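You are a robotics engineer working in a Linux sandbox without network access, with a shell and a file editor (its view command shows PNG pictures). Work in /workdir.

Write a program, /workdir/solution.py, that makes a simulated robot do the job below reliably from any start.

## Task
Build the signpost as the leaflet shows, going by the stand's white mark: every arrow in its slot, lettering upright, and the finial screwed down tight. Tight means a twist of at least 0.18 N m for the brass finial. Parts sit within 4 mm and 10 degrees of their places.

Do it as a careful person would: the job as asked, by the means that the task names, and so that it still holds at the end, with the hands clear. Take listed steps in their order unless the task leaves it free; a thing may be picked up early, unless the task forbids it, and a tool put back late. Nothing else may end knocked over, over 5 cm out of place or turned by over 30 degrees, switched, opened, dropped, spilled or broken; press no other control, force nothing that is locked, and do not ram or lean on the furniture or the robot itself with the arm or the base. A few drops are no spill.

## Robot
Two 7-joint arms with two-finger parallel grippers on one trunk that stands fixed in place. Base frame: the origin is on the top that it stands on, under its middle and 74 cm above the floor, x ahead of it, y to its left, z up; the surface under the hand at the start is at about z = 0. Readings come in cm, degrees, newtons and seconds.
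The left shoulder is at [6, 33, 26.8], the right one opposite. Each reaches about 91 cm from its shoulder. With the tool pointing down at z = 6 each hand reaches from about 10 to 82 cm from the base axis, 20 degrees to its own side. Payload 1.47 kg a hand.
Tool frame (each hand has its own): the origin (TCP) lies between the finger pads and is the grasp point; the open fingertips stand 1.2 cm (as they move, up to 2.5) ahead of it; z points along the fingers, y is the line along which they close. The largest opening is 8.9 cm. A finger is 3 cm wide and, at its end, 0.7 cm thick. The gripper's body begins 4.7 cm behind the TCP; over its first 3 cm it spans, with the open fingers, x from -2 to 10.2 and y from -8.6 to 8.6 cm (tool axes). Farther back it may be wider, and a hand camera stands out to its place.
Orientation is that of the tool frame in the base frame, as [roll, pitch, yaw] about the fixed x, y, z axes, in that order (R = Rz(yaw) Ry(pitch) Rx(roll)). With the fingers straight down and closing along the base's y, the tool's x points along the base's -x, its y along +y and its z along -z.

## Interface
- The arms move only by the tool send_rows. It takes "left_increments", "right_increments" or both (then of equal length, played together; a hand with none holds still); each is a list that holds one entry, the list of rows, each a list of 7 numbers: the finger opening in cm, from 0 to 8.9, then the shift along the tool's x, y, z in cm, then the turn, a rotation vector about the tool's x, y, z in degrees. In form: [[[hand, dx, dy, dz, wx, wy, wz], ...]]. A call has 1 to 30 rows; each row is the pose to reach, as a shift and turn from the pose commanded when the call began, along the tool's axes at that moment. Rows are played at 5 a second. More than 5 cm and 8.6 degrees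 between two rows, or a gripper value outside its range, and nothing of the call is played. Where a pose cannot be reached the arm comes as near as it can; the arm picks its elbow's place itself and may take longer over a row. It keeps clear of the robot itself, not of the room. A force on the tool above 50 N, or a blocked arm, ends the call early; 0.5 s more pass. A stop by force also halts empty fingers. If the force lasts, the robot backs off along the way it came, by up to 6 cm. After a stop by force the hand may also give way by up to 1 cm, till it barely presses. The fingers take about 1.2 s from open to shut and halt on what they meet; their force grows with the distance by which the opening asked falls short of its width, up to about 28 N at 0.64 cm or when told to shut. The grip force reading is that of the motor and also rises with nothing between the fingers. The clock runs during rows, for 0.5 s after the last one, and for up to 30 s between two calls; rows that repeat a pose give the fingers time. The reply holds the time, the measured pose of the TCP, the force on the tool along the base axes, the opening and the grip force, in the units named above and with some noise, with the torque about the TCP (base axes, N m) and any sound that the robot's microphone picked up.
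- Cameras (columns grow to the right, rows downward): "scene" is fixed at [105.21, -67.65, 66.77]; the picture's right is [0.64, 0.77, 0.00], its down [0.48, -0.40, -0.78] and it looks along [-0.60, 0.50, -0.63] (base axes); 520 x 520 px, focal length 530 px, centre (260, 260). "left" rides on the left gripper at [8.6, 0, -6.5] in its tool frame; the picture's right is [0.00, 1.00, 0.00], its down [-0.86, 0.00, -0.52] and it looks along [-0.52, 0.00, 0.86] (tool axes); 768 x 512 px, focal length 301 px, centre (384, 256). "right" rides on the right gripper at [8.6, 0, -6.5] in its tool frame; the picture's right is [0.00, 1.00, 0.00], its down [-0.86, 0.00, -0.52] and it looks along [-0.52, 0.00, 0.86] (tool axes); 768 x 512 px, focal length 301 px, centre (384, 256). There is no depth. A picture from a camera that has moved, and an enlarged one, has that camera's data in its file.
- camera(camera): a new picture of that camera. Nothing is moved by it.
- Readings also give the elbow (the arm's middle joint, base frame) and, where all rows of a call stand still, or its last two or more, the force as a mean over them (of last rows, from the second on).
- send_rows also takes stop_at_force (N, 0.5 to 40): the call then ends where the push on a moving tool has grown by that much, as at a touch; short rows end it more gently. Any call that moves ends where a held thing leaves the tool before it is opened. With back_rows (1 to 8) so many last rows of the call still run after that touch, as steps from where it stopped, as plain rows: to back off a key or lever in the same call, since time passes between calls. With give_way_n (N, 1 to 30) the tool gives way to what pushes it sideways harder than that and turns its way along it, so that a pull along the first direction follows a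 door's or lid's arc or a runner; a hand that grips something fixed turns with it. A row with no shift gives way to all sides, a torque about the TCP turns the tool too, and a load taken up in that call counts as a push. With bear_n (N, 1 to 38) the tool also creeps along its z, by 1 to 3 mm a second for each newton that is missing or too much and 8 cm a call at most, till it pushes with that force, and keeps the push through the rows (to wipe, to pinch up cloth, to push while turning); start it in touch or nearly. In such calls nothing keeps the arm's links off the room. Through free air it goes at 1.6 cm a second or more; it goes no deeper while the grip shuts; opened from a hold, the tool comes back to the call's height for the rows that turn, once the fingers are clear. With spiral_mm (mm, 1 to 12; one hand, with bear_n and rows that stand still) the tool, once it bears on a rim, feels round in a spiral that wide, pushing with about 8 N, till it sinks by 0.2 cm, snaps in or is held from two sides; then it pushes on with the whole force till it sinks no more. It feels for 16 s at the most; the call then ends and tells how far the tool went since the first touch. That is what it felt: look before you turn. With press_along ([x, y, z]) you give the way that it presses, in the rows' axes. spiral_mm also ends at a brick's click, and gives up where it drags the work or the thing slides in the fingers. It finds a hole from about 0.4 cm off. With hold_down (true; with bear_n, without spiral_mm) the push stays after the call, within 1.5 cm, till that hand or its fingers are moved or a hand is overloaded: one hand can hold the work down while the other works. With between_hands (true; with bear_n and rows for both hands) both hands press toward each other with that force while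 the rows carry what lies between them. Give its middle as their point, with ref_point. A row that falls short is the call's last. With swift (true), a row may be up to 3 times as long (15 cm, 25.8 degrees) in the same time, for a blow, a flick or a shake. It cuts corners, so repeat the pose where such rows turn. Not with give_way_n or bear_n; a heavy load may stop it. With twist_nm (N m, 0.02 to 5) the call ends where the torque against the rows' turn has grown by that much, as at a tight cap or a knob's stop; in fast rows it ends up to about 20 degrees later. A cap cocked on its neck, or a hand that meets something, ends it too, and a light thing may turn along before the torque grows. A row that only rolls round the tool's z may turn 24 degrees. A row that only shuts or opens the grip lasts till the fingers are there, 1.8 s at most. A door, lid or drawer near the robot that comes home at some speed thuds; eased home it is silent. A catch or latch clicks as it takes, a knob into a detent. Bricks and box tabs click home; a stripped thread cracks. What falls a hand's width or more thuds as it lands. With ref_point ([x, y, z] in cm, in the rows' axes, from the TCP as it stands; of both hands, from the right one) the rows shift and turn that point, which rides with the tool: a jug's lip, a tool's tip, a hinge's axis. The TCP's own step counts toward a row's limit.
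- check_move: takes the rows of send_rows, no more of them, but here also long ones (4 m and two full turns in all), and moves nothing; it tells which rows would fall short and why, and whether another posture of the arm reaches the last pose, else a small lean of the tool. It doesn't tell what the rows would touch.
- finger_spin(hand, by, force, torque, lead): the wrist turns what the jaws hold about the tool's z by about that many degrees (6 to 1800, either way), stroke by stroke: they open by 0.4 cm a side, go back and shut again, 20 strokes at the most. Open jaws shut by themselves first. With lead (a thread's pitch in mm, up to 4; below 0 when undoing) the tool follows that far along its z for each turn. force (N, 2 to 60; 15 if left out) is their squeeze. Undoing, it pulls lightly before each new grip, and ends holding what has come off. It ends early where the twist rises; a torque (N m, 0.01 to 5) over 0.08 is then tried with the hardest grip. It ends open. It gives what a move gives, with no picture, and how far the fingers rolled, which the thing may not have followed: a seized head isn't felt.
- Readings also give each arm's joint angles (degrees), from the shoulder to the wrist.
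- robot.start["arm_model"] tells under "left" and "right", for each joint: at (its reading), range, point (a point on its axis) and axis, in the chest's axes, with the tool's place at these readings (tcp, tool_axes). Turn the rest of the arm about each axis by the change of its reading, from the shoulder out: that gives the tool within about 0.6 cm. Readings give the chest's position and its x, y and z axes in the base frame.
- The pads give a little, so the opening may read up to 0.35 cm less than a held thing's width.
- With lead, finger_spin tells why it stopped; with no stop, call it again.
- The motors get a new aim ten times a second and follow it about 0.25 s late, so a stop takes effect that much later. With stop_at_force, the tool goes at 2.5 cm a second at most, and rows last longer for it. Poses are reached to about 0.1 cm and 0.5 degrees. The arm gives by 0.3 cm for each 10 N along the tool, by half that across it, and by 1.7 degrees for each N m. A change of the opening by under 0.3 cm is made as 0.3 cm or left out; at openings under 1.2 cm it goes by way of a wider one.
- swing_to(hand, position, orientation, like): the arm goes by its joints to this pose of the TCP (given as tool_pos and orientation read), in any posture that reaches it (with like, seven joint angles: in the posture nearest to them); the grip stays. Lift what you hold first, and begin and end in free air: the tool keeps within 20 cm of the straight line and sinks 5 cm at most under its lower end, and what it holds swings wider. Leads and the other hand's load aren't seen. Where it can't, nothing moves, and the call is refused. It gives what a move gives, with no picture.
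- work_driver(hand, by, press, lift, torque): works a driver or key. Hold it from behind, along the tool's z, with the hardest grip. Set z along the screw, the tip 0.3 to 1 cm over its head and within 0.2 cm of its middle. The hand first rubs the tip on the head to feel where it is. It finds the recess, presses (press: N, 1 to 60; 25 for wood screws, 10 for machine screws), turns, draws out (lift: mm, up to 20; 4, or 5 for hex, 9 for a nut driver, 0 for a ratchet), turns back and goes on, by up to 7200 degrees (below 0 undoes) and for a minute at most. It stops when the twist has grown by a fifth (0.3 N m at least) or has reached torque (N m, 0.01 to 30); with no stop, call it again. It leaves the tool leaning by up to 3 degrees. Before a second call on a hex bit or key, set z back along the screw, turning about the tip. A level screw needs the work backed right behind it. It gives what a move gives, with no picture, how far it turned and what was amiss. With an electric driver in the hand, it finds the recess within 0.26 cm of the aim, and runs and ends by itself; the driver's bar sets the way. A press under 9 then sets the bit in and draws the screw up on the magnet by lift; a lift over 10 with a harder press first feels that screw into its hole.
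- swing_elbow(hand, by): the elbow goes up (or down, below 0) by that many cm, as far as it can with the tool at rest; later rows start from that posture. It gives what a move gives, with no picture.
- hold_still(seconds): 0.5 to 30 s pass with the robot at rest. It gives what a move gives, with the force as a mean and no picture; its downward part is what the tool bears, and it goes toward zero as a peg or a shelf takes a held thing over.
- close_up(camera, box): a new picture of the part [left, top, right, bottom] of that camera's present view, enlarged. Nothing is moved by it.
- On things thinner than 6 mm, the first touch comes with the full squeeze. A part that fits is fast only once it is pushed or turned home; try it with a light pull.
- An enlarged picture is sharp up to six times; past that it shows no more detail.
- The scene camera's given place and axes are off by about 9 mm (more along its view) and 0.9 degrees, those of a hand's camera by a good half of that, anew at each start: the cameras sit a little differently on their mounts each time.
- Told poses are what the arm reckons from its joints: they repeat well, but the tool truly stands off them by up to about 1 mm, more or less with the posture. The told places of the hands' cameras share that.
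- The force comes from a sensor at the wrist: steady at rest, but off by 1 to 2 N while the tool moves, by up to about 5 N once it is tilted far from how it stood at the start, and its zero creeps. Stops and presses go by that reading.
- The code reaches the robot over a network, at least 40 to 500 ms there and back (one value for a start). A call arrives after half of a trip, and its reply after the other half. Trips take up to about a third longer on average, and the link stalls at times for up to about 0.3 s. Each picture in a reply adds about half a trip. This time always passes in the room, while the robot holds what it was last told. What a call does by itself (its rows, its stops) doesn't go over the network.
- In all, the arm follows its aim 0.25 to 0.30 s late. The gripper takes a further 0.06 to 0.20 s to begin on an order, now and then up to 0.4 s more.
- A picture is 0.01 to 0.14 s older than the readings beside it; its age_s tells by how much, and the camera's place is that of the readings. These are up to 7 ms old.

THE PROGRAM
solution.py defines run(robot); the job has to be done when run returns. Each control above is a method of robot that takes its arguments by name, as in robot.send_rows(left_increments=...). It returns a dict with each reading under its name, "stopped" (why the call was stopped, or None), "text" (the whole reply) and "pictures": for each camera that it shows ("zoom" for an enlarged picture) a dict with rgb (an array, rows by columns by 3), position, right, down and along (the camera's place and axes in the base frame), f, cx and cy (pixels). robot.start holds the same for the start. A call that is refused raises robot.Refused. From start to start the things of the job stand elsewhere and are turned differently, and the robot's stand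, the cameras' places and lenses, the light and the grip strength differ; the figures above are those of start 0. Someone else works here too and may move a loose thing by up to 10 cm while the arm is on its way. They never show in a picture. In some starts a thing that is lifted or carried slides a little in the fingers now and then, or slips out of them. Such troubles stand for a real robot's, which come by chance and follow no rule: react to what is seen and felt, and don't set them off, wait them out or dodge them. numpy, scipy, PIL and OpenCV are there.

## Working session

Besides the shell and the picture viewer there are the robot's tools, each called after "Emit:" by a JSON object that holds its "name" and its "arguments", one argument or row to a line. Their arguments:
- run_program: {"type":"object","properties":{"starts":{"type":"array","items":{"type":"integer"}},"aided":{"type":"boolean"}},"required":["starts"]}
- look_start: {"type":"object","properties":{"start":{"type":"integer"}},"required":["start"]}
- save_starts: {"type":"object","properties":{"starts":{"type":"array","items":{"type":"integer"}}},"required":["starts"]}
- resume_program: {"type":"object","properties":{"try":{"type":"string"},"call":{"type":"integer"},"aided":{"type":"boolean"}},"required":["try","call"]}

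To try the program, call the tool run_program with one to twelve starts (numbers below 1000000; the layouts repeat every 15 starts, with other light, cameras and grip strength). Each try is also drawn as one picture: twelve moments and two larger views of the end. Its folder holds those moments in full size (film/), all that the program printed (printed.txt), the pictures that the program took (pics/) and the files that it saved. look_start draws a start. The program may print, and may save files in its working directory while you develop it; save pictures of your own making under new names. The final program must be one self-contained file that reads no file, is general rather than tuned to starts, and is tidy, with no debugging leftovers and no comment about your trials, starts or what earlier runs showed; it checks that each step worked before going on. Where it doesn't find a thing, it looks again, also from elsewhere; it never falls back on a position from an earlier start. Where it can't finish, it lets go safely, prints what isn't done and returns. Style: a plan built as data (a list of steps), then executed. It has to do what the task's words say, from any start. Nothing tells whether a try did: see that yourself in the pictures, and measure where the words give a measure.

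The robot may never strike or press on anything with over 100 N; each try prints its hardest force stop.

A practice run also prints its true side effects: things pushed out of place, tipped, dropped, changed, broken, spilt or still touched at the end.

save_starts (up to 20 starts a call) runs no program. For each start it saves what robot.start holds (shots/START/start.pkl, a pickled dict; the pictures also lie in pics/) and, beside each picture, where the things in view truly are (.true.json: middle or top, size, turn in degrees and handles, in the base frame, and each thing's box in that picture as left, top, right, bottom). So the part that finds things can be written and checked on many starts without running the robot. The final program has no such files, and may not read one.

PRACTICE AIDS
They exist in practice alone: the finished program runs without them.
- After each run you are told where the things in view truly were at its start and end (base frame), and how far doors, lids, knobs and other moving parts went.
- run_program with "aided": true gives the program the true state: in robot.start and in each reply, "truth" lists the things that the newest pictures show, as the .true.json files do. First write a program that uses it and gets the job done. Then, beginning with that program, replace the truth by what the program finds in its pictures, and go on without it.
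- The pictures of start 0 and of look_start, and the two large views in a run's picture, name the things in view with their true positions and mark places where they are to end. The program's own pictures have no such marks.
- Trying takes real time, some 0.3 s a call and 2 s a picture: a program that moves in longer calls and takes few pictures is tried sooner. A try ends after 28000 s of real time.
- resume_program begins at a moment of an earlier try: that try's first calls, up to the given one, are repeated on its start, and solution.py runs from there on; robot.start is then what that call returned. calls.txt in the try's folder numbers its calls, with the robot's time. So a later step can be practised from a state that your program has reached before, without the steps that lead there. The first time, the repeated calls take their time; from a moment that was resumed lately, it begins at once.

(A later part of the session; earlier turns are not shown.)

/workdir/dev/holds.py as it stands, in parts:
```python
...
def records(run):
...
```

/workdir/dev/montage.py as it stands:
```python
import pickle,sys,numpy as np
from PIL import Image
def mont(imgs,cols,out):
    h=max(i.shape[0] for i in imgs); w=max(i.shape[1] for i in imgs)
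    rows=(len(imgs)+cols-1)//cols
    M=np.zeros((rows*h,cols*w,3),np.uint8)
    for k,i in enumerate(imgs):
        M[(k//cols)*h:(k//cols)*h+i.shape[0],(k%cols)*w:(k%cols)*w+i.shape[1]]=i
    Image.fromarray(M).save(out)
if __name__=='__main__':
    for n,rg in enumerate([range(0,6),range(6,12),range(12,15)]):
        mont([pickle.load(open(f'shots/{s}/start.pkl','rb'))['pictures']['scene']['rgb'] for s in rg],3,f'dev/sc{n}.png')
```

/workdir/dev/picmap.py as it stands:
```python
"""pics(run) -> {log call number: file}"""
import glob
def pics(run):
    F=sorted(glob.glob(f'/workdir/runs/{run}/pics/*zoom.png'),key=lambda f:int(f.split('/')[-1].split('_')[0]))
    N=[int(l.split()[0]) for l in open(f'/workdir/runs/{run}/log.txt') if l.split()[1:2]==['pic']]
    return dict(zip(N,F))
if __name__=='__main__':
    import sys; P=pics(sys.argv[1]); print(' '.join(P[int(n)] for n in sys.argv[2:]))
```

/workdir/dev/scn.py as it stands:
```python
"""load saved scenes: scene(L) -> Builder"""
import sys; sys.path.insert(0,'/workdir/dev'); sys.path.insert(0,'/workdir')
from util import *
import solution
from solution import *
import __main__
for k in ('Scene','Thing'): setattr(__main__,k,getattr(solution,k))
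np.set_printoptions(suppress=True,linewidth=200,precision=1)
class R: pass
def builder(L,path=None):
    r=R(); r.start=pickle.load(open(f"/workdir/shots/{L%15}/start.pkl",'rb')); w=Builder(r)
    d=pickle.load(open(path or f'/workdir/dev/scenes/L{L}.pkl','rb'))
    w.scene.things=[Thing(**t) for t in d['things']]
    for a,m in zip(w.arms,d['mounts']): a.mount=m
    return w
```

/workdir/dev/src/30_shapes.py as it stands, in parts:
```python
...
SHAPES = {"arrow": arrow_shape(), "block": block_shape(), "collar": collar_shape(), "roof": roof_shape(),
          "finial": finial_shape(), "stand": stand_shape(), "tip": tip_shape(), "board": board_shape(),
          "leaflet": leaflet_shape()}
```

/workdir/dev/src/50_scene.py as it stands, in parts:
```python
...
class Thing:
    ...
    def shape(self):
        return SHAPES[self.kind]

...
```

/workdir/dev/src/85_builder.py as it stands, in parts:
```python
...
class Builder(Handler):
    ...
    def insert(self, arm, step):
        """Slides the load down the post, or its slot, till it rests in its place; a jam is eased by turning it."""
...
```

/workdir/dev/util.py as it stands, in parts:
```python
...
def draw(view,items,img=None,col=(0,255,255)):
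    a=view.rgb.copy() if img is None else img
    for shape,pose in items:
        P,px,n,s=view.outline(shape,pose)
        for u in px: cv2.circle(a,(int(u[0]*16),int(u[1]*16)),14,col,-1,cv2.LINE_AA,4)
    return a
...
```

```bash
cd /workdir && cat dev/spy.py dev/holds.py dev/t_build.py; grep -n 'truth-load\|^hold\|====\|SLID\|SEATED' runs/030_start39/log.txt | cut -c1-170 | head -130
```

```text
import pickle
np.set_printoptions(suppress=True,linewidth=200,precision=2)
LOG=open('log.txt','w')
def log(*a): print(*a,file=LOG,flush=True)
class Spy:
    def __init__(s,robot): s.r=robot; s.start=robot.start; s.Refused=robot.Refused; s.n=0; s.truth=[]
    def init(s,robot,start): s.__init__(robot); s.start=start; return s
    def __getattr__(s,name):
        def call(**k):
            s.n+=1; h=k.get('hand') or k.get('camera') or ('left' if 'left_increments' in k else 'right')
            d={a:(np.round(b,1).tolist() if isinstance(b,(list,float)) else b) for a,b in k.items() if 'increments' not in a and a not in('hand','camera','box')}
            if name=='send_rows': R=k[h+'_increments'][0]; d['rows']=len(R); d['last']=np.round(R[-1],2).tolist()
            try: r=getattr(s.r,name)(**k)
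            except s.Refused as e: log(s.n,name,h,d,'REFUSED',e); raise
            if 'truth' in r and r.get('pictures'): s.truth.append(r['truth'])
            if name=='check_move': log(s.n,'check',h,r['text'].replace('\n',' | ')[:600] if 'hand would fall short' in r['text'] else 'ok')
            elif name=='close_up': log(s.n,'pic',h,r.get(h+'_tool_pos'),r.get(h+'_orientation'))
            else: log(s.n,name,h,d,'->',r.get(h+'_tool_pos'),r.get(h+'_orientation'),'F',r.get(h+'_ft_force'),'T',r.get(h+'_wrist_torque'),'o',r.get(h+'_opening'),r.get(h+'_grasp_force'),r['stopped'] or '',*[l for l in r['text'].split('\n') if l and not l.split(':')[0] in r])
            return r
        return call
def record(w,arm,views,others):
    r=arm.robot; T=[t for tr in r.truth[-len(views):] for t in (tr['things'] if isinstance(tr,dict) else tr)]
    T=[t for t in T if norm(np.array(t['centre'])-arm.load_pose[:3,3])<2]
    if T: log('   truth-load',np.array(T[0]['centre'])-arm.load_pose[:3,3],T[0]['tilt'])
    with open('holds.pkl','ab') as f: pickle.dump(dict(n=r.n,kind=arm.load.kind,pose=arm.pose,taken=arm.taken,others=others,truth=T[:1],views=[dict(pose=v.pose,f=v.f,centre=v.centre,blinds=v.blinds,wobble=v.wobble) for v in views]),f)
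"""recorded holds: for rec in records(run): rec['views'] are Views"""
import sys; sys.path.insert(0,'/workdir/dev'); sys.path.insert(0,'/workdir')
from util import *
from picmap import pics
import solution
from solution import *
np.set_printoptions(suppress=True,linewidth=200,precision=2)
def records(run):
    P=pics(run); f=open(f'/workdir/runs/{run}/holds.pkl','rb')
    while True:
        try: d=pickle.load(f)
        except EOFError: return
        ns=sorted(n for n in P if n<=d['n'])[-len(d['views']):]; V=[]
        for n,m in zip(ns,d['views']):
            v=View(load(P[n]),FakeArm); v.told=m['pose']; v.blinds=m['blinds']; v.wobble=m['wobble']; v.file=P[n]
            assert abs(v.f-m['f'])<1,(run,n)
            V.append(v)
        V[0].swell=0.03; d['views']=V; d['run']=run
        yield d
def terr(pose,d):
    if not d['truth']: return None
    t=d['truth'][0]; tl=slant(pose); tl=min(tl,180-tl)
    return norm(np.array(t['centre'])-pose[:3,3]), abs(min(t['tilt'],180-t['tilt'])-tl)
import traceback,os
def dump(w,name,robot):
    pickle.dump(dict(things=[vars(t) for t in w.scene.things],mounts=[a.mount for a in w.arms],fixed=w.fixed.mount,n=robot.n,grips=[a.grip for a in w.arms]),open(name+'.pkl','wb'))
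    log('#### saved',name,'after call',robot.n)
def restore(w,path):
    d=pickle.load(open(path,'rb')); w.scene.things=[Thing(**t) for t in d['things']]; w.right.robot.n=d['n']
    w.fixed.mount=d.get('fixed')
    for a,m in zip(w.arms,d['mounts']): a.mount=m
    for a,m in zip(w.arms,d.get('grips',())): a.grip=m
def run(robot):
    robot=Spy(robot); first=0; res=open('/workdir/dev/resume.txt').read().split(); trouble=None
    if 'arm_model' not in robot.start or robot.start['clock']>1:
        R=dict(pickle.load(open(f"/workdir/shots/{int(res[0].split('start')[1])%15}/start.pkl",'rb'))); w=Builder(Spy.__new__(Spy).init(robot,R)); w.right.readings.update({k:v for k,v in robot.start.items() if k not in('pictures','arm_model')})
        for a in w.arms: a.aim=a.pose=a.told_pose(); a.robot=robot
        first=int(res[1]); restore(w,f'/workdir/runs/{res[0]}/s{first}.pkl')
    else: w=Builder(robot); trouble=Astray('start')
    sv=w.survey
    def survey(): sv(); dump(w,f'v{robot.n}',robot); log('SURVEY lacks',{k:w.scene.lacking(k) for k in COUNTS if w.scene.lacking(k)},'mirages',[(m.kind,m.at) for m in w.scene.mirages])
    w.survey=survey
    try:
        for k,step in list(enumerate(make_plan()))[first:]:
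            if not w.achieve(step,trouble): print('NOT DONE',step); break
            dump(w,f's{k+1}',robot); trouble=None
        w.finish()
    except Exception: log(traceback.format_exc()); print(traceback.format_exc()[-400:])
78:==== collar at 5.4 cm [ 63.55 -25.2    3.72] 1.8772682773113116 ('right', False, False)
93:hold collar 1 0.82 37 [-0.    0.02 -0.03  0.24  0.01 -0.12] loose 0.9 [ 0.02 -0.01 -0.03 -0.05 -1.46  0.05]
94:   truth-load [-0.01 -0.02 -0.04] 0
98:hold collar 1 0.92 37 [-0.    0.01  0.   -0.03 -0.01  0.01] loose 0.95 [-0.04  0.01  0.06  0.02 -1.22 -0.01]
99:   truth-load [ 0.08 -0.09  0.04] 0
106:hold collar 2 0.59 117 [ 0.01 -0.03 -0.02 -0.    0.03 -0.28] loose 0.66 [ 0.01 -0.03 -0.04  0.04  1.45 -0.26]
107:   truth-load [ 0.06 -0.1   0.03] 0
111:hold collar 2 0.68 134 [ 0.02  0.01 -0.03  0.1   0.08  0.14] loose 0.88 [ 0.09  0.04 -0.1  -0.01  0.16  0.04]
112:   truth-load [ 0.02 -0.14  0.04] 0
113:SLID
119:hold collar 2 0.73 124 [-0.   -0.03  0.    0.13 -0.05  0.27] loose 0.82 [ 0.01  0.   -0.01  0.3  -0.31  0.09]
120:   truth-load [-0.02  0.02 -0.04] 0
126:SEATED [ 0.02  0.01  0.02 -0.05 -0.09 -0.28] [-0.2 -0.1  0.6] [ 0.   -0.02  0.01]
134:==== block at 9.1 cm [37.03  7.36  3.42] 2.1163442090970466 ('right', False, False)
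150:hold block 1 0.96 112 [ 0.    0.02 -0.03  0.04  0.01 -0.08] loose 0.96 [ 0.    0.02 -0.03  0.04  0.01 -0.08]
151:   truth-load [-0.08  0.01  0.01] 0
155:hold block 1 0.95 112 [ 0.    0.02 -0.02  0.01  0.04 -0.05] loose 0.95 [ 0.    0.02 -0.02  0.01  0.04 -0.05]
156:   truth-load [ 0.02 -0.1   0.05] 0
163:hold block 2 0.62 342 [ 0.03  0.02 -0.05  0.03  0.01 -0.05] loose 0.85 [ 0.09  0.08 -0.12  0.21 -0.02 -0.2 ]
164:   truth-load [-0.04 -0.06 -0.01] 0
165:SLID
169:hold block 2 0.74 338 [ 0.   -0.05  0.   -0.11 -0.01  0.27] loose 0.9 [ 0.01  0.01 -0.01  0.13 -0.02  0.12]
170:   truth-load [-0.03  0.01  0.03] 0
171:SLID
177:hold block 2 0.74 334 [ 0.   -0.05  0.   -0.23  0.06  0.04] loose 0.91 [ 0.   -0.01 -0.   -0.04  0.12 -0.02]
178:   truth-load [ 0.05  0.03 -0.02] 1
179:SLID
185:SEATED [ 0.06  0.01  0.67  0.23 -0.19 -0.08] [-0.2 -0.5 -0.3] [-0.05 -0.06  0.02]
188:hold block 2 0.91 309 [-0.   -0.02  0.01 -0.02 -0.05  0.11] loose 0.91 [-0.   -0.02  0.01 -0.02 -0.05  0.11]
189:   truth-load [-0.03 -0.01  1.84] 0
194:SEATED [ 0.13  0.08  0.04 -0.22  0.   -0.12] [1.1 2.7 0.2] [-0.05 -0.09 -0.09]
202:==== yellow arrow at 9.3 cm [16.51  4.52  2.99] 2.187385159792159 ('right', False, False)
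217:hold yellow arrow 1 0.83 61 [-0.04  0.02 -0.03  0.02 -0.05 -0.03] loose 0.83 [-0.04  0.02 -0.03  0.02 -0.05 -0.03]
218:   truth-load [-0.08  0.11  0.06] 0
222:hold yellow arrow 1 0.86 59 [-0.05  0.01 -0.03 -0.04 -0.05  0.13] loose 0.92 [-0.04  0.01  0.   -0.03 -1.58  0.21]
223:   truth-load [-0.07  0.11 -0.03] 0
230:hold yellow arrow 2 0.89 146 [-0.03  0.04 -0.02  0.32  0.01  0.15] loose 0.89 [-0.03  0.04 -0.02  0.32  0.01  0.15]
231:   truth-load [-0.02 -0.    0.07] 0
235:hold yellow arrow 2 0.84 197 [-0.04  0.02 -0.02  0.07 -0.    0.08] loose 0.84 [-0.04  0.02 -0.02  0.07 -0.    0.08]
236:   truth-load [-0.04  0.06  0.05] 0
242:hold yellow arrow 2 0.85 174 [-0.02  0.04 -0.02  0.21 -0.02  0.01] loose 0.85 [-0.02  0.04 -0.02  0.21 -0.02  0.01]
243:   truth-load [-0.11  0.02 -0.04] 0
251:SEATED [ 0.06 -0.06 -0.21  0.02  1.35 -0.14] [0.  0.3 1.2] [-0.05  0.03 -0.01]
261:==== blue arrow at 9.3 cm [ 68.12 -32.29   3.  ] 3.0391371560900464 ('right', False, False)
276:hold blue arrow 1 0.91 61 [-0.03  0.03 -0.    0.03 -0.04 -0.06] loose 0.91 [-0.03  0.03 -0.    0.03 -0.04 -0.06]
277:   truth-load [-0.07 -0.01 -0.03] 0
281:hold blue arrow 1 0.9 61 [-0.03  0.04 -0.01  0.05 -0.03 -0.09] loose 0.92 [-0.12  0.04  0.17  0.07 -0.48 -0.05]
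282:   truth-load [-0.02  0.02 -0.01] 0
288:hold blue arrow 1 0.88 52 [-0.02  0.02  0.   -0.11 -0.01  0.08] loose 0.88 [-0.02  0.02  0.   -0.11 -0.01  0.08]
289:   truth-load [ 0.06  0.03 -0.05] 0
292:hold blue arrow 1 0.88 55 [-0.03  0.03 -0.01  0.05 -0.04 -0.07] loose 0.88 [-0.03  0.03 -0.01  0.05 -0.04 -0.07]
293:   truth-load [-0.04  0.01 -0.05] 0
298:hold blue arrow 1 0.9 52 [-0.03  0.03 -0.   -0.03 -0.03  0.  ] loose 0.9 [-0.03  0.03 -0.   -0.03 -0.03  0.  ]
299:   truth-load [ 0.06  0.   -0.01] 0
304:SEATED [ 0.01 -0.01 -0.05  0.05  0.28  0.17] [-0.1  0.   1.2] [-0.07  0.03  0.03]
314:==== red arrow at 9.3 cm [19.97 15.76  2.99] 5.812101991256963 ('right', False, False)
330:hold red arrow 1 0.89 67 [ 0.    0.04  0.01  0.02 -0.04  0.05] loose 0.89 [ 0.    0.04  0.01  0.02 -0.04  0.05]
331:   truth-load [-0.05  0.03  0.02] 0
339:hold red arrow 1 0.9 67 [ 0.    0.03  0.01 -0.02 -0.03  0.07] loose 0.9 [ 0.    0.03  0.01 -0.02 -0.03  0.07]
340:   truth-load [ 0.07 -0.06  0.06] 0
348:==== red arrow at 9.3 cm [ 43.7  -26.86   1.3 ] 3.082932862908865 ('right', False, False)
364:hold red arrow 1 0.88 57 [-0.01  0.02 -0.01  0.06  0.02  0.12] loose 0.9 [-0.2   0.03  0.14  0.05 -0.44  0.13]
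365:   truth-load [ 0.05 -0.02 -0.05] 0
369:hold red arrow 1 0.89 57 [-0.01  0.02 -0.01  0.08 -0.01  0.1 ] loose 0.92 [-0.08  0.02  0.08  0.06 -0.9   0.07]
370:   truth-load [-0.09 -0.06 -0.05] 0
377:hold red arrow 2 0.88 139 [ 0.    0.06 -0.02  0.17  0.03 -0.01] loose 0.88 [ 0.    0.06 -0.02  0.17  0.03 -0.01]
378:   truth-load [-0.07 -0.08  0.01] 0
382:hold red arrow 2 0.86 120 [-0.02  0.01 -0.02 -0.4   0.05  0.16] loose 0.86 [-0.02  0.01 -0.02 -0.4   0.05  0.16]
383:   truth-load [-0.1  -0.04 -0.07] 0
388:hold red arrow 1 0.92 27 [-0.03  0.01 -0.   -0.22 -0.01 -0.01] loose 0.92 [-0.03  0.01 -0.   -0.22 -0.01 -0.01]
389:   truth-load [-0.04 -0.09  0.  ] 0
397:SEATED [ 0.12  0.05 -0.11  0.01  0.69  0.18] [0.2 0.2 1.3] [0.01 0.01 0.04]
407:==== block at 12.5 cm [29.39  2.84  3.42] 1.3533879076892885 ('right', False, False)
423:hold block 1 0.94 180 [-0.03  0.04 -0.04  0.05  0.    0.13] loose 0.94 [-0.03  0.04 -0.04  0.05  0.    0.13]
424:   truth-load [-0.07  0.02 -0.06] 0
428:hold block 1 0.95 180 [-0.03  0.04 -0.04  0.04 -0.    0.16] loose 0.95 [-0.03  0.04 -0.04  0.04 -0.    0.16]
429:   truth-load [ 0.05  0.06 -0.1 ] 0
434:hold block 1 0.95 179 [-0.03  0.04 -0.04 -0.03 -0.04  0.1 ] loose 0.95 [-0.03  0.04 -0.04 -0.03 -0.04  0.1 ]
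435:   truth-load [ 0.    0.01 -0.02] 0
438:hold block 1 0.95 179 [-0.04  0.03 -0.03 -0.01  0.03  0.1 ] loose 0.95 [-0.04  0.03 -0.03 -0.01  0.03  0.1 ]
439:   truth-load [ 0.05  0.01 -0.04] 0
444:hold block 1 0.97 180 [-0.03  0.04 -0.04  0.02  0.01  0.11] loose 0.97 [-0.03  0.04 -0.04  0.02  0.01  0.11]
445:   truth-load [ 0.   -0.04 -0.06] 0
451:SEATED [-0.01  0.    0.02 -0.15 -0.06  0.05] [0.  0.2 0.8] [-0.03 -0.03  0.03]
459:==== orange arrow at 12.7 cm [24.81 19.16  3.01] 1.5523270443353026 ('right', False, False)
474:hold orange arrow 1 0.87 51 [-0.01 -0.02  0.   -0.08 -0.01  0.15] loose 0.92 [-0.22 -0.01  0.24 -0.1  -0.3   0.21]
475:   truth-load [-0.01 -0.08 -0.03] 0
479:hold orange arrow 1 0.86 52 [-0.01 -0.01 -0.   -0.11  0.02  0.2 ] loose 0.91 [-0.22 -0.01  0.23 -0.13 -0.38  0.21]
480:   truth-load [-0.02 -0.    0.01] 0
486:hold orange arrow 1 0.94 36 [-0.02 -0.01 -0.    0.01 -0.01  0.12] loose 0.94 [-0.02 -0.01 -0.    0.01 -0.01  0.12]
487:   truth-load [ 0.07 -0.01  0.01] 0
490:hold orange arrow 1 0.9 39 [-0.01 -0.01 -0.   -0.01  0.05  0.27] loose 0.9 [-0.01 -0.01 -0.   -0.01  0.05  0.27]
491:   truth-load [-0.02 -0.04  0.01] 0
496:hold orange arrow 1 0.9 38 [-0.01 -0.01 -0.   -0.14  0.03  0.17] loose 0.9 [-0.01 -0.01 -0.   -0.14  0.03  0.17]
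497:   truth-load [ 0.01 -0.06 -0.  ] 0
502:SEATED [ 0.02 -0.01 -0.08  0.08  0.08  0.02] [-0.1  0.3  0.9] [-0.08  0.02  0.04]
512:==== green arrow at 12.7 cm [ 60.8  -39.65   3.  ] 1.175716327277531 ('right', False, False)
527:hold green arrow 1 0.84 51 [-0.04  0.   -0.04  0.07 -0.04  0.09] loose 0.91 [-0.24  0.01  0.16  0.06 -0.31  0.1 ]
528:   truth-load [-0.16  0.06  0.01] 0
532:hold green arrow 1 0.65 52 [-0.03  0.   -0.02  0.03  0.02 -0.08] loose 0.86 [-0.34  0.    0.35 -0.03  1.14  0.07]
533:   truth-load [ 0.02 -0.01 -0.32] 2
540:hold green arrow 2 0.66 135 [-0.01  0.01 -0.02  0.38  0.1  -0.23] loose 0.8 [ 0.02 -0.02 -0.28 -0.18  2.13 -0.12]
541:   truth-load [ 0.   -0.06 -0.24] 1
542:SLID
546:hold green arrow 2 0.86 132 [-0.04  0.01  0.08  0.05 -0.03 -0.13] loose 0.86 [-0.04  0.01  0.08  0.05 -0.03 -0.13]
547:   truth-load [ 0.01 -0.08 -0.52] 2
553:hold green arrow 2 0.79 137 [-0.04 -0.    0.08 -0.12 -0.02  0.08] loose 0.79 [-0.04 -0.    0.08 -0.12 -0.02  0.08]
554:   truth-load [ 0.05 -0.13 -0.43] 0
562:SEATED [-0.02 -0.04  0.39 -0.24  0.83  0.17] [-0.3  0.2  1.2] [-0.01 -0.01  0.03]
564:hold green arrow 1 0.7 47 [-0.08 -0.01  0.17 -0.04 -0.01  0.13] loose 0.9 [-0.09  0.03  0.43 -0.03 -2.19  0.15]
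565:   truth-load [ 0.06 -0.08 -0.51] 1
570:SEATED [-0.09 -0.08  0.29 -0.16 -1.16 -1.52] [-0.4 -0.3  0.9] [-0.02 -0.01  0.03]
573:hold green arrow 2 0.69 104 [-0.12 -0.01  0.19  0.14  0.01 -0.06] loose 0.72 [-0.19  0.    0.38  0.62 -1.97  0.01]
574:   truth-load [ 0.05 -0.1  -0.35] 0
579:SEATED [ 0.03 -0.38  0.21 -0.23 -1.83 -4.22] [-2.2 -2.1  2. ] [-0.05  0.01  0.26]
589:==== block at 15.9 cm [ 55.92 -27.6    3.42] 1.1748016654206552 ('right', False, False)
605:hold block 1 0.92 147 [-0.02  0.01 -0.04  0.03 -0.01  0.24] loose 0.92 [-0.02  0.01 -0.04  0.03 -0.01  0.24]
606:   truth-load [-0.11 -0.1  -0.09] 0
611:hold block 1 0.94 147 [-0.02  0.01 -0.04  0.03 -0.02  0.21] loose 0.94 [-0.02  0.01 -0.04  0.03 -0.02  0.21]
612:   truth-load [-0.04  0.01 -0.03] 0
617:hold block 1 0.96 146 [-0.02  0.01 -0.04  0.07 -0.01  0.22] loose 0.96 [-0.02  0.01 -0.04  0.07 -0.01  0.22]
618:   truth-load [-0.04 -0.01 -0.04] 0
622:hold block 2 0.78 257 [-0.01  0.02 -0.05  0.01 -0.01  0.09] loose 0.9 [ 0.26  0.01 -0.31  0.16  0.19  0.23]
623:   truth-load [-0.08  0.   -0.1 ] 0
624:SLID
629:hold block 1 0.93 148 [-0.05 -0.01  0.05 -0.02  0.02  0.06] loose 0.93 [-0.05 -0.01  0.05 -0.02  0.02  0.06]
630:   truth-load [-0.14  0.05 -0.4 ] 0
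636:SEATED [-0.01 -0.03  0.35  0.09  0.02 -0.12] [-0.1 -0.1  1. ] [0.01 0.02 0.01]
638:hold block 1 0.9 115 [-0.04 -0.01  0.03 -0.05  0.04  0.03] loose 0.9 [-0.04 -0.01  0.03 -0.05  0.04  0.03]
639:   truth-load [-0.13  0.03 -0.4 ] 0
```

```bash
cd /workdir && cat dev/src/40_vision.py; grep -n "def calibrate" -A42 dev/src/45_search.py | head -90
```

```text
# ---------------------------------------------------------------- fitting shapes to pictures

FREE = (3.0, 3.0, 3.0, 40.0, 40.0, 40.0)    # how far a fit may stray: along x, y, z and about them


class View:
    """A picture, the pose of its camera, and the boxes that are in its way: the fingers and their load."""

    def __init__(self, picture, camera):
        self.rgb, self.camera, self.blinds, self.load = picture["rgb"], camera, [], []
        self.wobble = 0.0012    # by what angle (radians) the camera may look off its told way
        self.swell = 0.008      # by what share a thing may look larger or smaller than its shape
        self.told = shift(*picture["position"])
        axes = np.transpose([picture["right"], picture["down"], picture["along"]])
        self.told[:3, :3] = Rotation.from_matrix(axes).as_matrix()
        self.f, self.centre = picture["f"], np.array([picture["cx"], picture["cy"]]) - 0.5
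        self.size = np.array(self.rgb.shape[1::-1])
        self.images, self.edges = {}, (0, None)

    @property
    def pose(self):
        return self.told if self.camera.mount is None else self.told @ self.camera.mount

    def project(self, points):
        """The pixels and the depths of points."""
        pose = self.pose
        local = (points - pose[:3, 3]) @ pose[:3, :3]
        depth = np.maximum(local[..., 2], 0.1)
        return self.centre + self.f * local[..., :2] / depth[..., None], depth

    def inside(self, pixels, margin=4):
        return ((pixels > margin) & (pixels < self.size - 1 - margin)).all(-1)

    def footprint(self):
        """The picture's corners on the table."""
        pixels = np.array([[0, 0], [1, 0], [1, 1], [0, 1]]) * self.size
        rays = np.c_[(pixels - self.centre) / self.f, np.ones(4)] @ self.pose[:3, :3].T
        rays /= norm(rays, axis=1, keepdims=True)
        return self.pose[:3, 3] + rays * self.pose[2, 3] / np.maximum(-rays[:, 2:], 0.6)

    def sees(self, points, others=()):
        shown = self.inside(self.project(points)[0])
        for boxes, slack in ((self.blinds + self.load, -0.03), (others, 0.12)):
            shown[shown] = ~hidden(points[shown], self.pose[:3, 3], boxes, slack)
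        return shown

    def image(self, blur):
        """The picture, smoothed, on a scale on which dark and light edges count alike."""
        level = int(np.clip(np.round(np.log2(blur)), 0, 3))
        if level not in self.images:
            self.images[level] = cv2.GaussianBlur(np.sqrt(self.rgb.astype(np.float32) + 6), (0, 0), 0.8 * 2 ** level)
        return self.images[level], 2 ** level

    def outline(self, shape, pose, others=()):
        """A shape's edge points in sight, with their pixels, their normals there and the cm per pixel."""
        if not self.inside(self.project(apply(pose, shape.hull))[0], -60).any():
            return np.zeros((0, 3)), np.zeros((0, 2)), np.zeros((0, 2)), np.zeros(0)
        points, tangents = shape.outline(apply(inv(pose), self.pose[:3, 3]))
        points, tangents = apply(pose, points), tangents @ pose[:3, :3].T
        pixels, depth = self.project(points)
        ways = (self.project(points + 0.01 * tangents)[0] - pixels) * 100 * depth[:, None] / self.f
        lengths = norm(ways, axis=1)
        keep = self.sees(points, others) & (lengths > 0.2)
        normals = ways[keep][:, ::-1] * [1, -1] / lengths[keep, None]
        return points[keep], pixels[keep], normals, depth[keep] / self.f


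def sample(image, pixels):
    pixels = pixels.astype(np.float32)
    return cv2.remap(image, pixels[..., 0], pixels[..., 1], cv2.INTER_LINEAR, borderMode=cv2.BORDER_REPLICATE)


def find_edges(view, shape, pose, reach, others, nudge):
    """Looks across each edge of the shape for one in the picture; the nudge shifts (cm) and swells the shape in it.

    Returns for each point how its place across the edge changes with a step of the pose and of the nudge,
    how far off the picture's edge lies (cm), how clear that edge is (0 to 1), and the cm per pixel.
    """
    points, pixels, normals, scale = view.outline(shape, pose, others)
    if len(points) < 8:
        return np.zeros((0, 9)), np.zeros(0), np.zeros(0), np.zeros(0)
    spokes = pixels - pixels.mean(0)
    pixels = pixels + nudge[:2] / scale[:, None] + nudge[2] * spokes
    stride = np.maximum(reach / scale / 8, 0.4)
    image, blur = view.image(np.median(stride))
    taps = np.arange(-10, 11)
    across = pixels[:, None] + (stride[:, None] * taps)[..., None] * normals[:, None]
    along = (normals[:, ::-1] * [1, -1] * np.clip(0.07 / scale, 1, 5)[:, None])[:, None]
    strip = sum(sample(image, across + k * along) for k in (-1, 0, 1)) / 3
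    slope = norm(strip[:, 2:] - strip[:, :-2], axis=2) / (2 * stride[:, None]) * blur
    before, middle, after = slope[:, :-2], slope[:, 1:-1], slope[:, 2:]
    clear = middle ** 2 / (middle ** 2 + 0.2 ** 2) * ((middle >= before) & (middle > after))
    best = np.argmax(clear * middle ** 0.3 * np.exp(-(taps[2:-2] / 8) ** 2), axis=1)
    before, middle, after, clear = (values[np.arange(len(best)), best] for values in (before, middle, after, clear))
    offset = best - 8 + np.clip(0.5 * (after - before) / np.maximum(2 * middle - before - after, 1e-6), -0.5, 0.5)
    inward = -((pixels - view.centre) * normals).sum(1) / view.f
    pull = np.c_[normals, inward] @ view.pose[:3, :3].T @ pose[:3, :3]
    turning = np.radians(np.cross(apply(inv(pose), points), pull))
    return np.c_[pull, turning, normals, (spokes * normals).sum(1) * scale], offset * stride * scale, clear, scale


@dataclass
class Fit:
    pose: np.ndarray
    score: float            # the share of the shape's edges that the pictures bear out
    count: int              # how many edge points were in sight
    doubt: np.ndarray       # the pose's covariance, in its own axes


def fit(shape, pose, views, others=(), slack=FREE, reaches=(0.3, 0.2, 0.12, 0.08)):
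    """Moves a shape till its edges lie on those of the pictures; slack (deviations or a covariance) holds it back."""
    expected, doubt = pose, np.diag(np.square(slack)) if np.ndim(slack) == 1 else slack
    wobbles = [[view.wobble * norm(view.pose[:3, 3] - pose[:3, 3])] * 2 + [view.swell] for view in views]
    tie, nudges = inv(block_diag(doubt, np.diag(np.square(wobbles).ravel()))), np.zeros((len(views), 3))
    for reach in (*reaches, reaches[-1]):
        found = [find_edges(view, shape, pose, reach, others, nudge) for view, nudge in zip(views, nudges)]
        slopes, offsets, clear, scale = (np.concatenate(column) for column in zip(*found))
        if len(offsets) < 8:
            return Fit(pose, 0.0, 0, doubt)
        slopes = np.c_[slopes[:, :6], block_diag(*(columns[0][:, 6:] for columns in found))]
        spread = np.hypot(0.015, 0.6 * scale)
        trust = clear / spread ** 2 * min(1.0, 40 * len(views) / len(offsets))
        astray, step = np.r_[to_step(inv(expected) @ pose), nudges.ravel()], np.zeros(len(tie))
        for width in np.array([1.0, 0.6, 0.4, 0.3]) * reach:
            misses = offsets - slopes @ step
            weights = trust / (1 + (misses / np.maximum(width, spread)) ** 2) ** 2
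            weight = slopes.T * weights @ slopes + tie
            step = np.linalg.solve(weight, slopes.T * weights @ offsets - tie @ astray)
        pose, nudges = pose @ from_step(step[:6]), nudges + step[6:].reshape(-1, 3)
    score = np.mean(clear * np.exp(-0.5 * ((offsets - slopes @ step) / (1.4 * spread)) ** 2))
    return Fit(pose, float(score), len(offsets), inv(weight)[:6, :6])


def edge_maps(view, reach):
    """For eight directions, how strong (in %) an edge of that direction lies within reach pixels of each pixel."""
    radius = int(np.clip(np.round(reach), 1, 12))
    if view.edges[0] != radius:
        image, blur = view.image(radius / 4)
        dx, dy = (cv2.Sobel(image, cv2.CV_32F, *order, scale=blur / 8) for order in ((1, 0), (0, 1)))
        xx, xy, yy = (np.einsum("ijk,ijk->ij", *pair) for pair in ((dx, dx), (dx, dy), (dy, dy)))
        strength, double = 100 * np.hypot(2 * xy, xx - yy) / (xx + yy + 0.25 ** 2), np.arctan2(2 * xy, xx - yy)
        window = cv2.getStructuringElement(cv2.MORPH_ELLIPSE, (radius | 1, radius | 1))
        maps = (np.uint8(strength * cv2.pow(np.maximum(np.cos(double - k * np.pi / 4), 0), 3)) for k in range(8))
        maps = np.int8([cv2.GaussianBlur(cv2.dilate(layer, window), (0, 0), radius / 2) for layer in maps])
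        view.edges = radius, maps - np.int8(0.6 * maps.mean(0))
    return view.edges[1]


def sweep(shape, pose, views, offsets, reach, others=(), most=70):
    """How well the shape's edges meet those of the pictures when it is shifted by each of the offsets."""
    total, count = np.zeros(len(offsets)), np.zeros(len(offsets))
    for view in views:
        points, pixels, normals, scale = view.outline(shape, pose, others)
        if len(points) < 12:
            continue
        maps = edge_maps(view, reach * view.f / view.project(pose[:3, 3])[1])
        pick = np.linspace(0, len(points) - 1, min(most, len(points))).astype(int)
        ways = np.round(np.arctan2(normals[pick, 1], normals[pick, 0]) * 8 / np.pi).astype(int) % 8
        spots = view.project(points[pick] + offsets[:, None])[0]
        shown = view.inside(spots, 0)
        spots = np.where(shown[..., None], spots + 0.5, 0).astype(int)
        total += (maps[ways, spots[..., 1], spots[..., 0]] * shown).sum(1)
        count += shown.sum(1)
    return total / (count + 15)


def grid(radius, spacing):
    """Level offsets that fill a circle."""
    line = np.arange(-int(radius / spacing), int(radius / spacing) + 1) * spacing
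    offsets = np.stack(np.meshgrid(line, line, [0.0]), -1).reshape(-1, 3)
    return offsets[norm(offsets, axis=1) <= radius]


def align(shape, pose, views, radius, others=(), **options):
    """A fit from a pose that may be off by the radius."""
    offsets = grid(radius, max(0.1, radius / 12))
    best = offsets[np.argmax(sweep(shape, pose, views, offsets, max(0.12, radius / 12), others))]
    return fit(shape, shift(*best) @ pose, views, others, **options)
161:def calibrate(arm, views, stand, others=()):
162-    """Finds from views of the stand how the hand's camera sits on its mount.
163-
164-    Returns the stand's pose, or None if the views don't agree.
165-    """
166-    arm.mount = np.eye(4)
167-    prior = np.diag(1 / np.square([0.7] * 6 + [9, 9, 0.07, 0.04, 0.04, 9]))
168-    for radius in (2.2, 0.6, 0.2, 0.2):
169-        tilt = to_step(inv(shift(*stand[:2, 3]) @ turn(z=heading(stand[:3, 0]))) @ stand)
170-        sightings = []
171-        for view in views:
172-            found = align(SHAPES["stand"], stand, [view], radius, others, slack=(2, 2, 1.5, 1, 1, 3))
173-            if found.score > 0.4:
174-                swing = carry(inv(stand) @ view.pose)
175-                trust = inv(found.doubt + swing * np.repeat([0.03, 0.04], 3) ** 2 @ swing.T)
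176-                sightings.append((np.c_[-swing, np.eye(6)], to_step(inv(stand) @ found.pose), trust))
177-        misses = np.zeros(len(sightings))
178-        for _ in range(5):
179-            weight, wanted = prior, -prior @ np.r_[to_step(arm.mount), tilt]
180-            for (slopes, offset, trust), miss in zip(sightings, misses):
181-                pull = slopes.T @ trust / (1 + miss / 8)
182-                weight, wanted = weight + pull @ slopes, wanted + pull @ offset
183-            step = np.linalg.solve(weight, wanted)
184-            misses = np.array([(slopes @ step - offset) @ trust @ (slopes @ step - offset)
185-                               for slopes, offset, trust in sightings])
186-        arm.mount, stand = arm.mount @ from_step(step[:6]), stand @ from_step(step[6:])
187-    if (misses < 30).sum() >= len(views) - 1:
188-        return stand
189-    arm.mount = None
190-    return None
191-
192-
193:def calibrate_fixed(camera, stand, others):
194-    """Finds from a view of the stand how the fixed camera sits on its mount."""
195-    view = camera.zoom(apply(stand, 9 * UP), 40)
196-    view.wobble, view.swell, score = 1e-5, 1e-4, 0.0
197-    for radius in (6.0, 1.0, 0.3, 0.2):
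198-        found = align(SHAPES["stand"], stand, [view], radius, others, slack=(2, 2, 2, 1, 1, 1))
199-        camera.mount, score = inv(view.told) @ stand @ inv(found.pose) @ view.pose, found.score
200-    log("fixed camera", round(score, 2), found.count, to_step(camera.mount))
201-    if score < 0.6:
202-        camera.mount = None
203-
204-
205-def find_leaflet(views, near):
206-    """Looks for the leaflet about a place; the first view faces it."""
207-    shape, offsets, rough = SHAPES["leaflet"], grid(26, 0.9), []
208-    for yaw in heading(views[0].pose[:3, 3] - near) + np.arange(-36, 37, 3):
209-        pose = shift(*near[:2]) @ turn(z=yaw)
210-        scores = sweep(shape, pose, views[:1], offsets, 1.0, most=140)
211-        for _ in range(2):
212-            best = offsets[np.argmax(scores)]
213-            rough.append((scores.max(), shift(*best) @ pose))
214-            scores[norm(offsets - best, axis=1) < 3] = -np.inf
215-    rough.sort(key=lambda entry: -entry[0])
216-    fits = [fit(shape, pose, views, slack=(2, 2, 0.1, 0.1, 0.1, 3), reaches=(1.2, 0.8, 0.5, 0.3))
217-            for _, pose in rough[:8]]
218-    return max(fits, key=lambda found: found.score)
```

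```bash
cd /workdir && cat dev/util.py | head -60; cat dev/t_x.py | head -50; sed -n 612,640p runs/030_start39/log.txt | cut -c1-200
```

```text
import json,numpy as np,cv2,glob
from PIL import Image
def load(f):
    d=json.load(open(f[:-4]+'.json')); d={k:(np.array(v) if isinstance(v,list) else v) for k,v in d.items()}
    d['rgb']=np.array(Image.open(f).convert('RGB')); return d
def proj(p,X):
    X=np.array(X,float)-p['position']; z=X@p['along']
    return np.stack([p['cx']+p['f']*(X@p['right'])/z,p['cy']+p['f']*(X@p['down'])/z],-1)
import sys,pickle,os
sys.path.insert(0,'/workdir')
from montage import mont
def draw(view,items,img=None,col=(0,255,255)):
    a=view.rgb.copy() if img is None else img
    for shape,pose in items:
        P,px,n,s=view.outline(shape,pose)
        for u in px: cv2.circle(a,(int(u[0]*16),int(u[1]*16)),14,col,-1,cv2.LINE_AA,4)
    return a
class FakeArm:
    mount=None
def truth(run):
    th={}
    for T in pickle.load(open(run+'/truth.pkl','rb')):
        for t in T: th[(t['name'],round(t['centre'][0]),round(t['centre'][1]))]=t
    return list(th.values())
RUNS=[f'runs/008_start{s}' for s in range(8)]+[f'runs/010_start{s}' for s in range(23,30)]
def survey_files(run):
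    F=sorted(glob.glob(run+'/pics/*zoom.png')); return F[:4],F[-5:],(F[4] if len(F)>9 else None)
RUNS.append('runs/012_start32')
def survey_files(run):
    F=sorted(glob.glob(run+'/pics/*zoom.png'))
    if len(F)>=12: return F[:3]+F[4:7],F[7:12],F[3]
    return F[:4],F[-5:],(F[4] if len(F)>9 else None)

def close_files(run): return sorted(glob.glob(run+'/pics/*zoom.png'))[12:]

def survey_files(run):
    F=sorted(glob.glob(run+'/pics/*zoom.png')); n=6 if int(run.split('/')[-1][:3])>13 else 5
    return F[:3]+F[4:7],F[7:7+n],F[3]
def close_files(run): return sorted(glob.glob(run+'/pics/*zoom.png'))[13:]
import sys; sys.path.insert(0,'/workdir/dev')
from scn import *
w=builder(10,'/workdir/runs/021_start10/s4.pkl'); sc=w.scene
for t in sc.things: print(t,t.at,round(heading(t.pose[:3,0])),round(slant(t.pose)),t.sure,t.seat is not None)
th=[t for t in sc.loose('arrow') if t.colour=='purple'][0]; print(th.pose.round(2))
p=w.planner(th); holds=grasps('arrow'); a=w.right
for ang in (0,7,-7,15,-15,22,-22):
    T=resting('arrow',th.pose@turn(x=ang),lowest('arrow',th.pose)); tools=T@holds.tools
    st=a.strain(tools); cr=np.full(len(tools),np.inf)
    for wd in set(holds.widths): cr[holds.widths==wd]=p.relief.crowding(tools[holds.widths==wd],wd)
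    pl=p.place(T,holds)
    print(ang,T[2,3]-th.pose[2,3],'reach',(st<np.inf).sum(),'room',(cr<np.inf).sum(),'both',(st+cr<np.inf).sum(),(pl.costs[0]<np.inf).sum(),pl.costs[0].min())
   truth-load [-0.04  0.01 -0.03] 0
400 pic right None None
401 send_rows right {'stop_at_force': 7, 'rows': 2, 'last': [0.0, -2.69, 0.0, 3.48, 0.01, 0.01, 0.03]} -> [43.86, -9.5, 27.68] [-180.0, -37.5, -48.7] F [0.0, 0.2, 0.2] T [0.0, 0.03, 0.02] o 5.0 26.7 
402 send_rows right {'rows': 3, 'last': [0.0, -2.67, -2.98, -2.06, -0.0, -0.0, -0.0]} -> [43.83, -4.96, 27.66] [179.9, -37.5, -48.6] F [0.0, 0.0, 0.0] T [0.02, 0.03, 0.02] o 5.0 27.0 
403 pic right None None
hold block 1 0.96 146 [-0.02  0.01 -0.04  0.07 -0.01  0.22] loose 0.96 [-0.02  0.01 -0.04  0.07 -0.01  0.22]
   truth-load [-0.04 -0.01 -0.04] 0
404 send_rows right {'rows': 4, 'last': [0.0, 1.96, 7.39, 1.51, 0.0, -0.0, -0.0]} -> [39.92, -11.77, 27.61] [-180.0, -37.5, -48.6] F [0.1, 0.0, 0.0] T [0.01, 0.05, 0.0] o 5.0 27.2 
405 pic right None None
406 pic scene None None
hold block 2 0.78 257 [-0.01  0.02 -0.05  0.01 -0.01  0.09] loose 0.9 [ 0.26  0.01 -0.31  0.16  0.19  0.23]
   truth-load [-0.08  0.   -0.1 ] 0
SLID
407 send_rows right {'rows': 2, 'last': [0.0, 0.7, -4.41, 0.55, 0.0, -0.0, -0.0]} -> [43.84, -9.47, 27.65] [-180.0, -37.5, -48.7] F [0.0, -0.2, -0.1] T [0.03, 0.04, 0.03] o 5.0 28.0 
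socket 0.87 149 [-0.04  0.03 -0.01 -0.01  0.01 -0.02]
408 send_rows right {'stop_at_force': 7, 'rows': 3, 'last': [0.0, -1.46, 0.04, 1.85, -0.09, -0.31, 0.04]} -> [43.78, -9.5, 25.33] [-180.0, -37.5, -48.7] F [0.1, 0.1, 0.3] T [0.03, 0.04, 0.01] o 5.0 27
409 pic right None None
hold block 1 0.93 148 [-0.05 -0.01  0.05 -0.02  0.02  0.06] loose 0.93 [-0.05 -0.01  0.05 -0.02  0.02  0.06]
   truth-load [-0.14  0.05 -0.4 ] 0
socket 0.87 150 [-0.04  0.03 -0.02 -0.01  0.02 -0.03]
410 send_rows right {'stop_at_force': 7, 'rows': 1, 'last': [0.0, -0.23, 0.01, 0.31, 0.02, -0.02, -0.05]} -> [43.81, -9.47, 24.93] [-180.0, -37.5, -48.6] F [0.0, 0.0, 0.1] T [0.03, 0.03, 0.03] o 5.0 2
411 send_rows right {'stop_at_force': 3, 'rows': 20, 'last': [0.0, -1.21, -0.0, 1.59, -0.0, 0.0, 0.0]} -> [43.75, -9.5, 22.93] [179.9, -37.5, -48.6] F [0.0, 0.0, 0.0] T [0.02, 0.02, 0.02] o 5.0 27.5 
412 send_rows right {'stop_at_force': 7, 'rows': 2, 'last': [0.0, -2.8, -0.0, 3.66, -0.0, 0.0, 0.0]} -> [43.76, -9.48, 18.26] [179.9, -37.5, -48.6] F [0.0, 0.0, 0.1] T [0.03, 0.04, 0.01] o 5.0 27.3 
413 send_rows right {'stop_at_force': 3, 'rows': 16, 'last': [0.0, -0.93, -0.0, 1.22, -0.0, 0.0, 0.0]} -> [43.77, -9.46, 17.77] [-180.0, -37.5, -48.7] F [-0.1, -0.1, 1.0] T [0.01, 0.02, 0.01] o 5.0 27
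SEATED [-0.01 -0.03  0.35  0.09  0.02 -0.12] [-0.1 -0.1  1. ] [0.01 0.02 0.01]
414 pic right None None
hold block 1 0.9 115 [-0.04 -0.01  0.03 -0.05  0.04  0.03] loose 0.9 [-0.04 -0.01  0.03 -0.05  0.04  0.03]
   truth-load [-0.13  0.03 -0.4 ] 0
415 send_rows right {'rows': 1, 'last': [0.0, 0.01, 0.01, 0.0, 0.14, -0.29, 0.11]} -> [43.78, -9.47, 17.79] [179.9, -37.1, -48.7] F [-0.2, -0.4, 1.2] T [-0.01, -0.02, 0.01] o 5.0 27.7 
```

```bash
cd /workdir && cat > dev/t_x.py <<'E'
import sys; sys.path.insert(0,'/workdir/dev')
from holds import *
ims=[]
for d in records('030_start39'):
    if d['n'] in (406,) or (d['kind']=='arrow' and 350<d['n']<362 and len(d['views'])==2):
        hold,doubt=d['taken']; sh=SHAPES[d['kind']]
        P=d['pose']@hold
        print(d['n'],d['kind'],P[:3,3],d['truth'][0]['centre'] if d['truth'] else None)
        for v in d['views']:
            a=draw(v,[(sh,P)]); ims.append(cv2.resize(a,(768,int(768*a.shape[0]/a.shape[1]))))
        if len(ims)>=4 and d['n']>400: break
H=max(i.shape[0] for i in ims)
ims=[np.pad(i,((0,H-i.shape[0]),(0,0),(0,0))) for i in ims]
ims=[ims[0],ims[1],ims[-2],ims[-1]]
Image.fromarray(np.vstack([np.hstack(ims[:2]),np.hstack(ims[2:])])).save('dev/a.png')
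E
python3 dev/t_x.py
```

```text
358 arrow [ 52.88 -14.71  17.03] [52.9, -14.8, 16.8]
361 arrow [ 48.29 -19.22  17.32] [48.3, -19.3, 16.8]
406 block [ 40.51 -12.33  25.79] [40.4, -12.3, 25.7]
```

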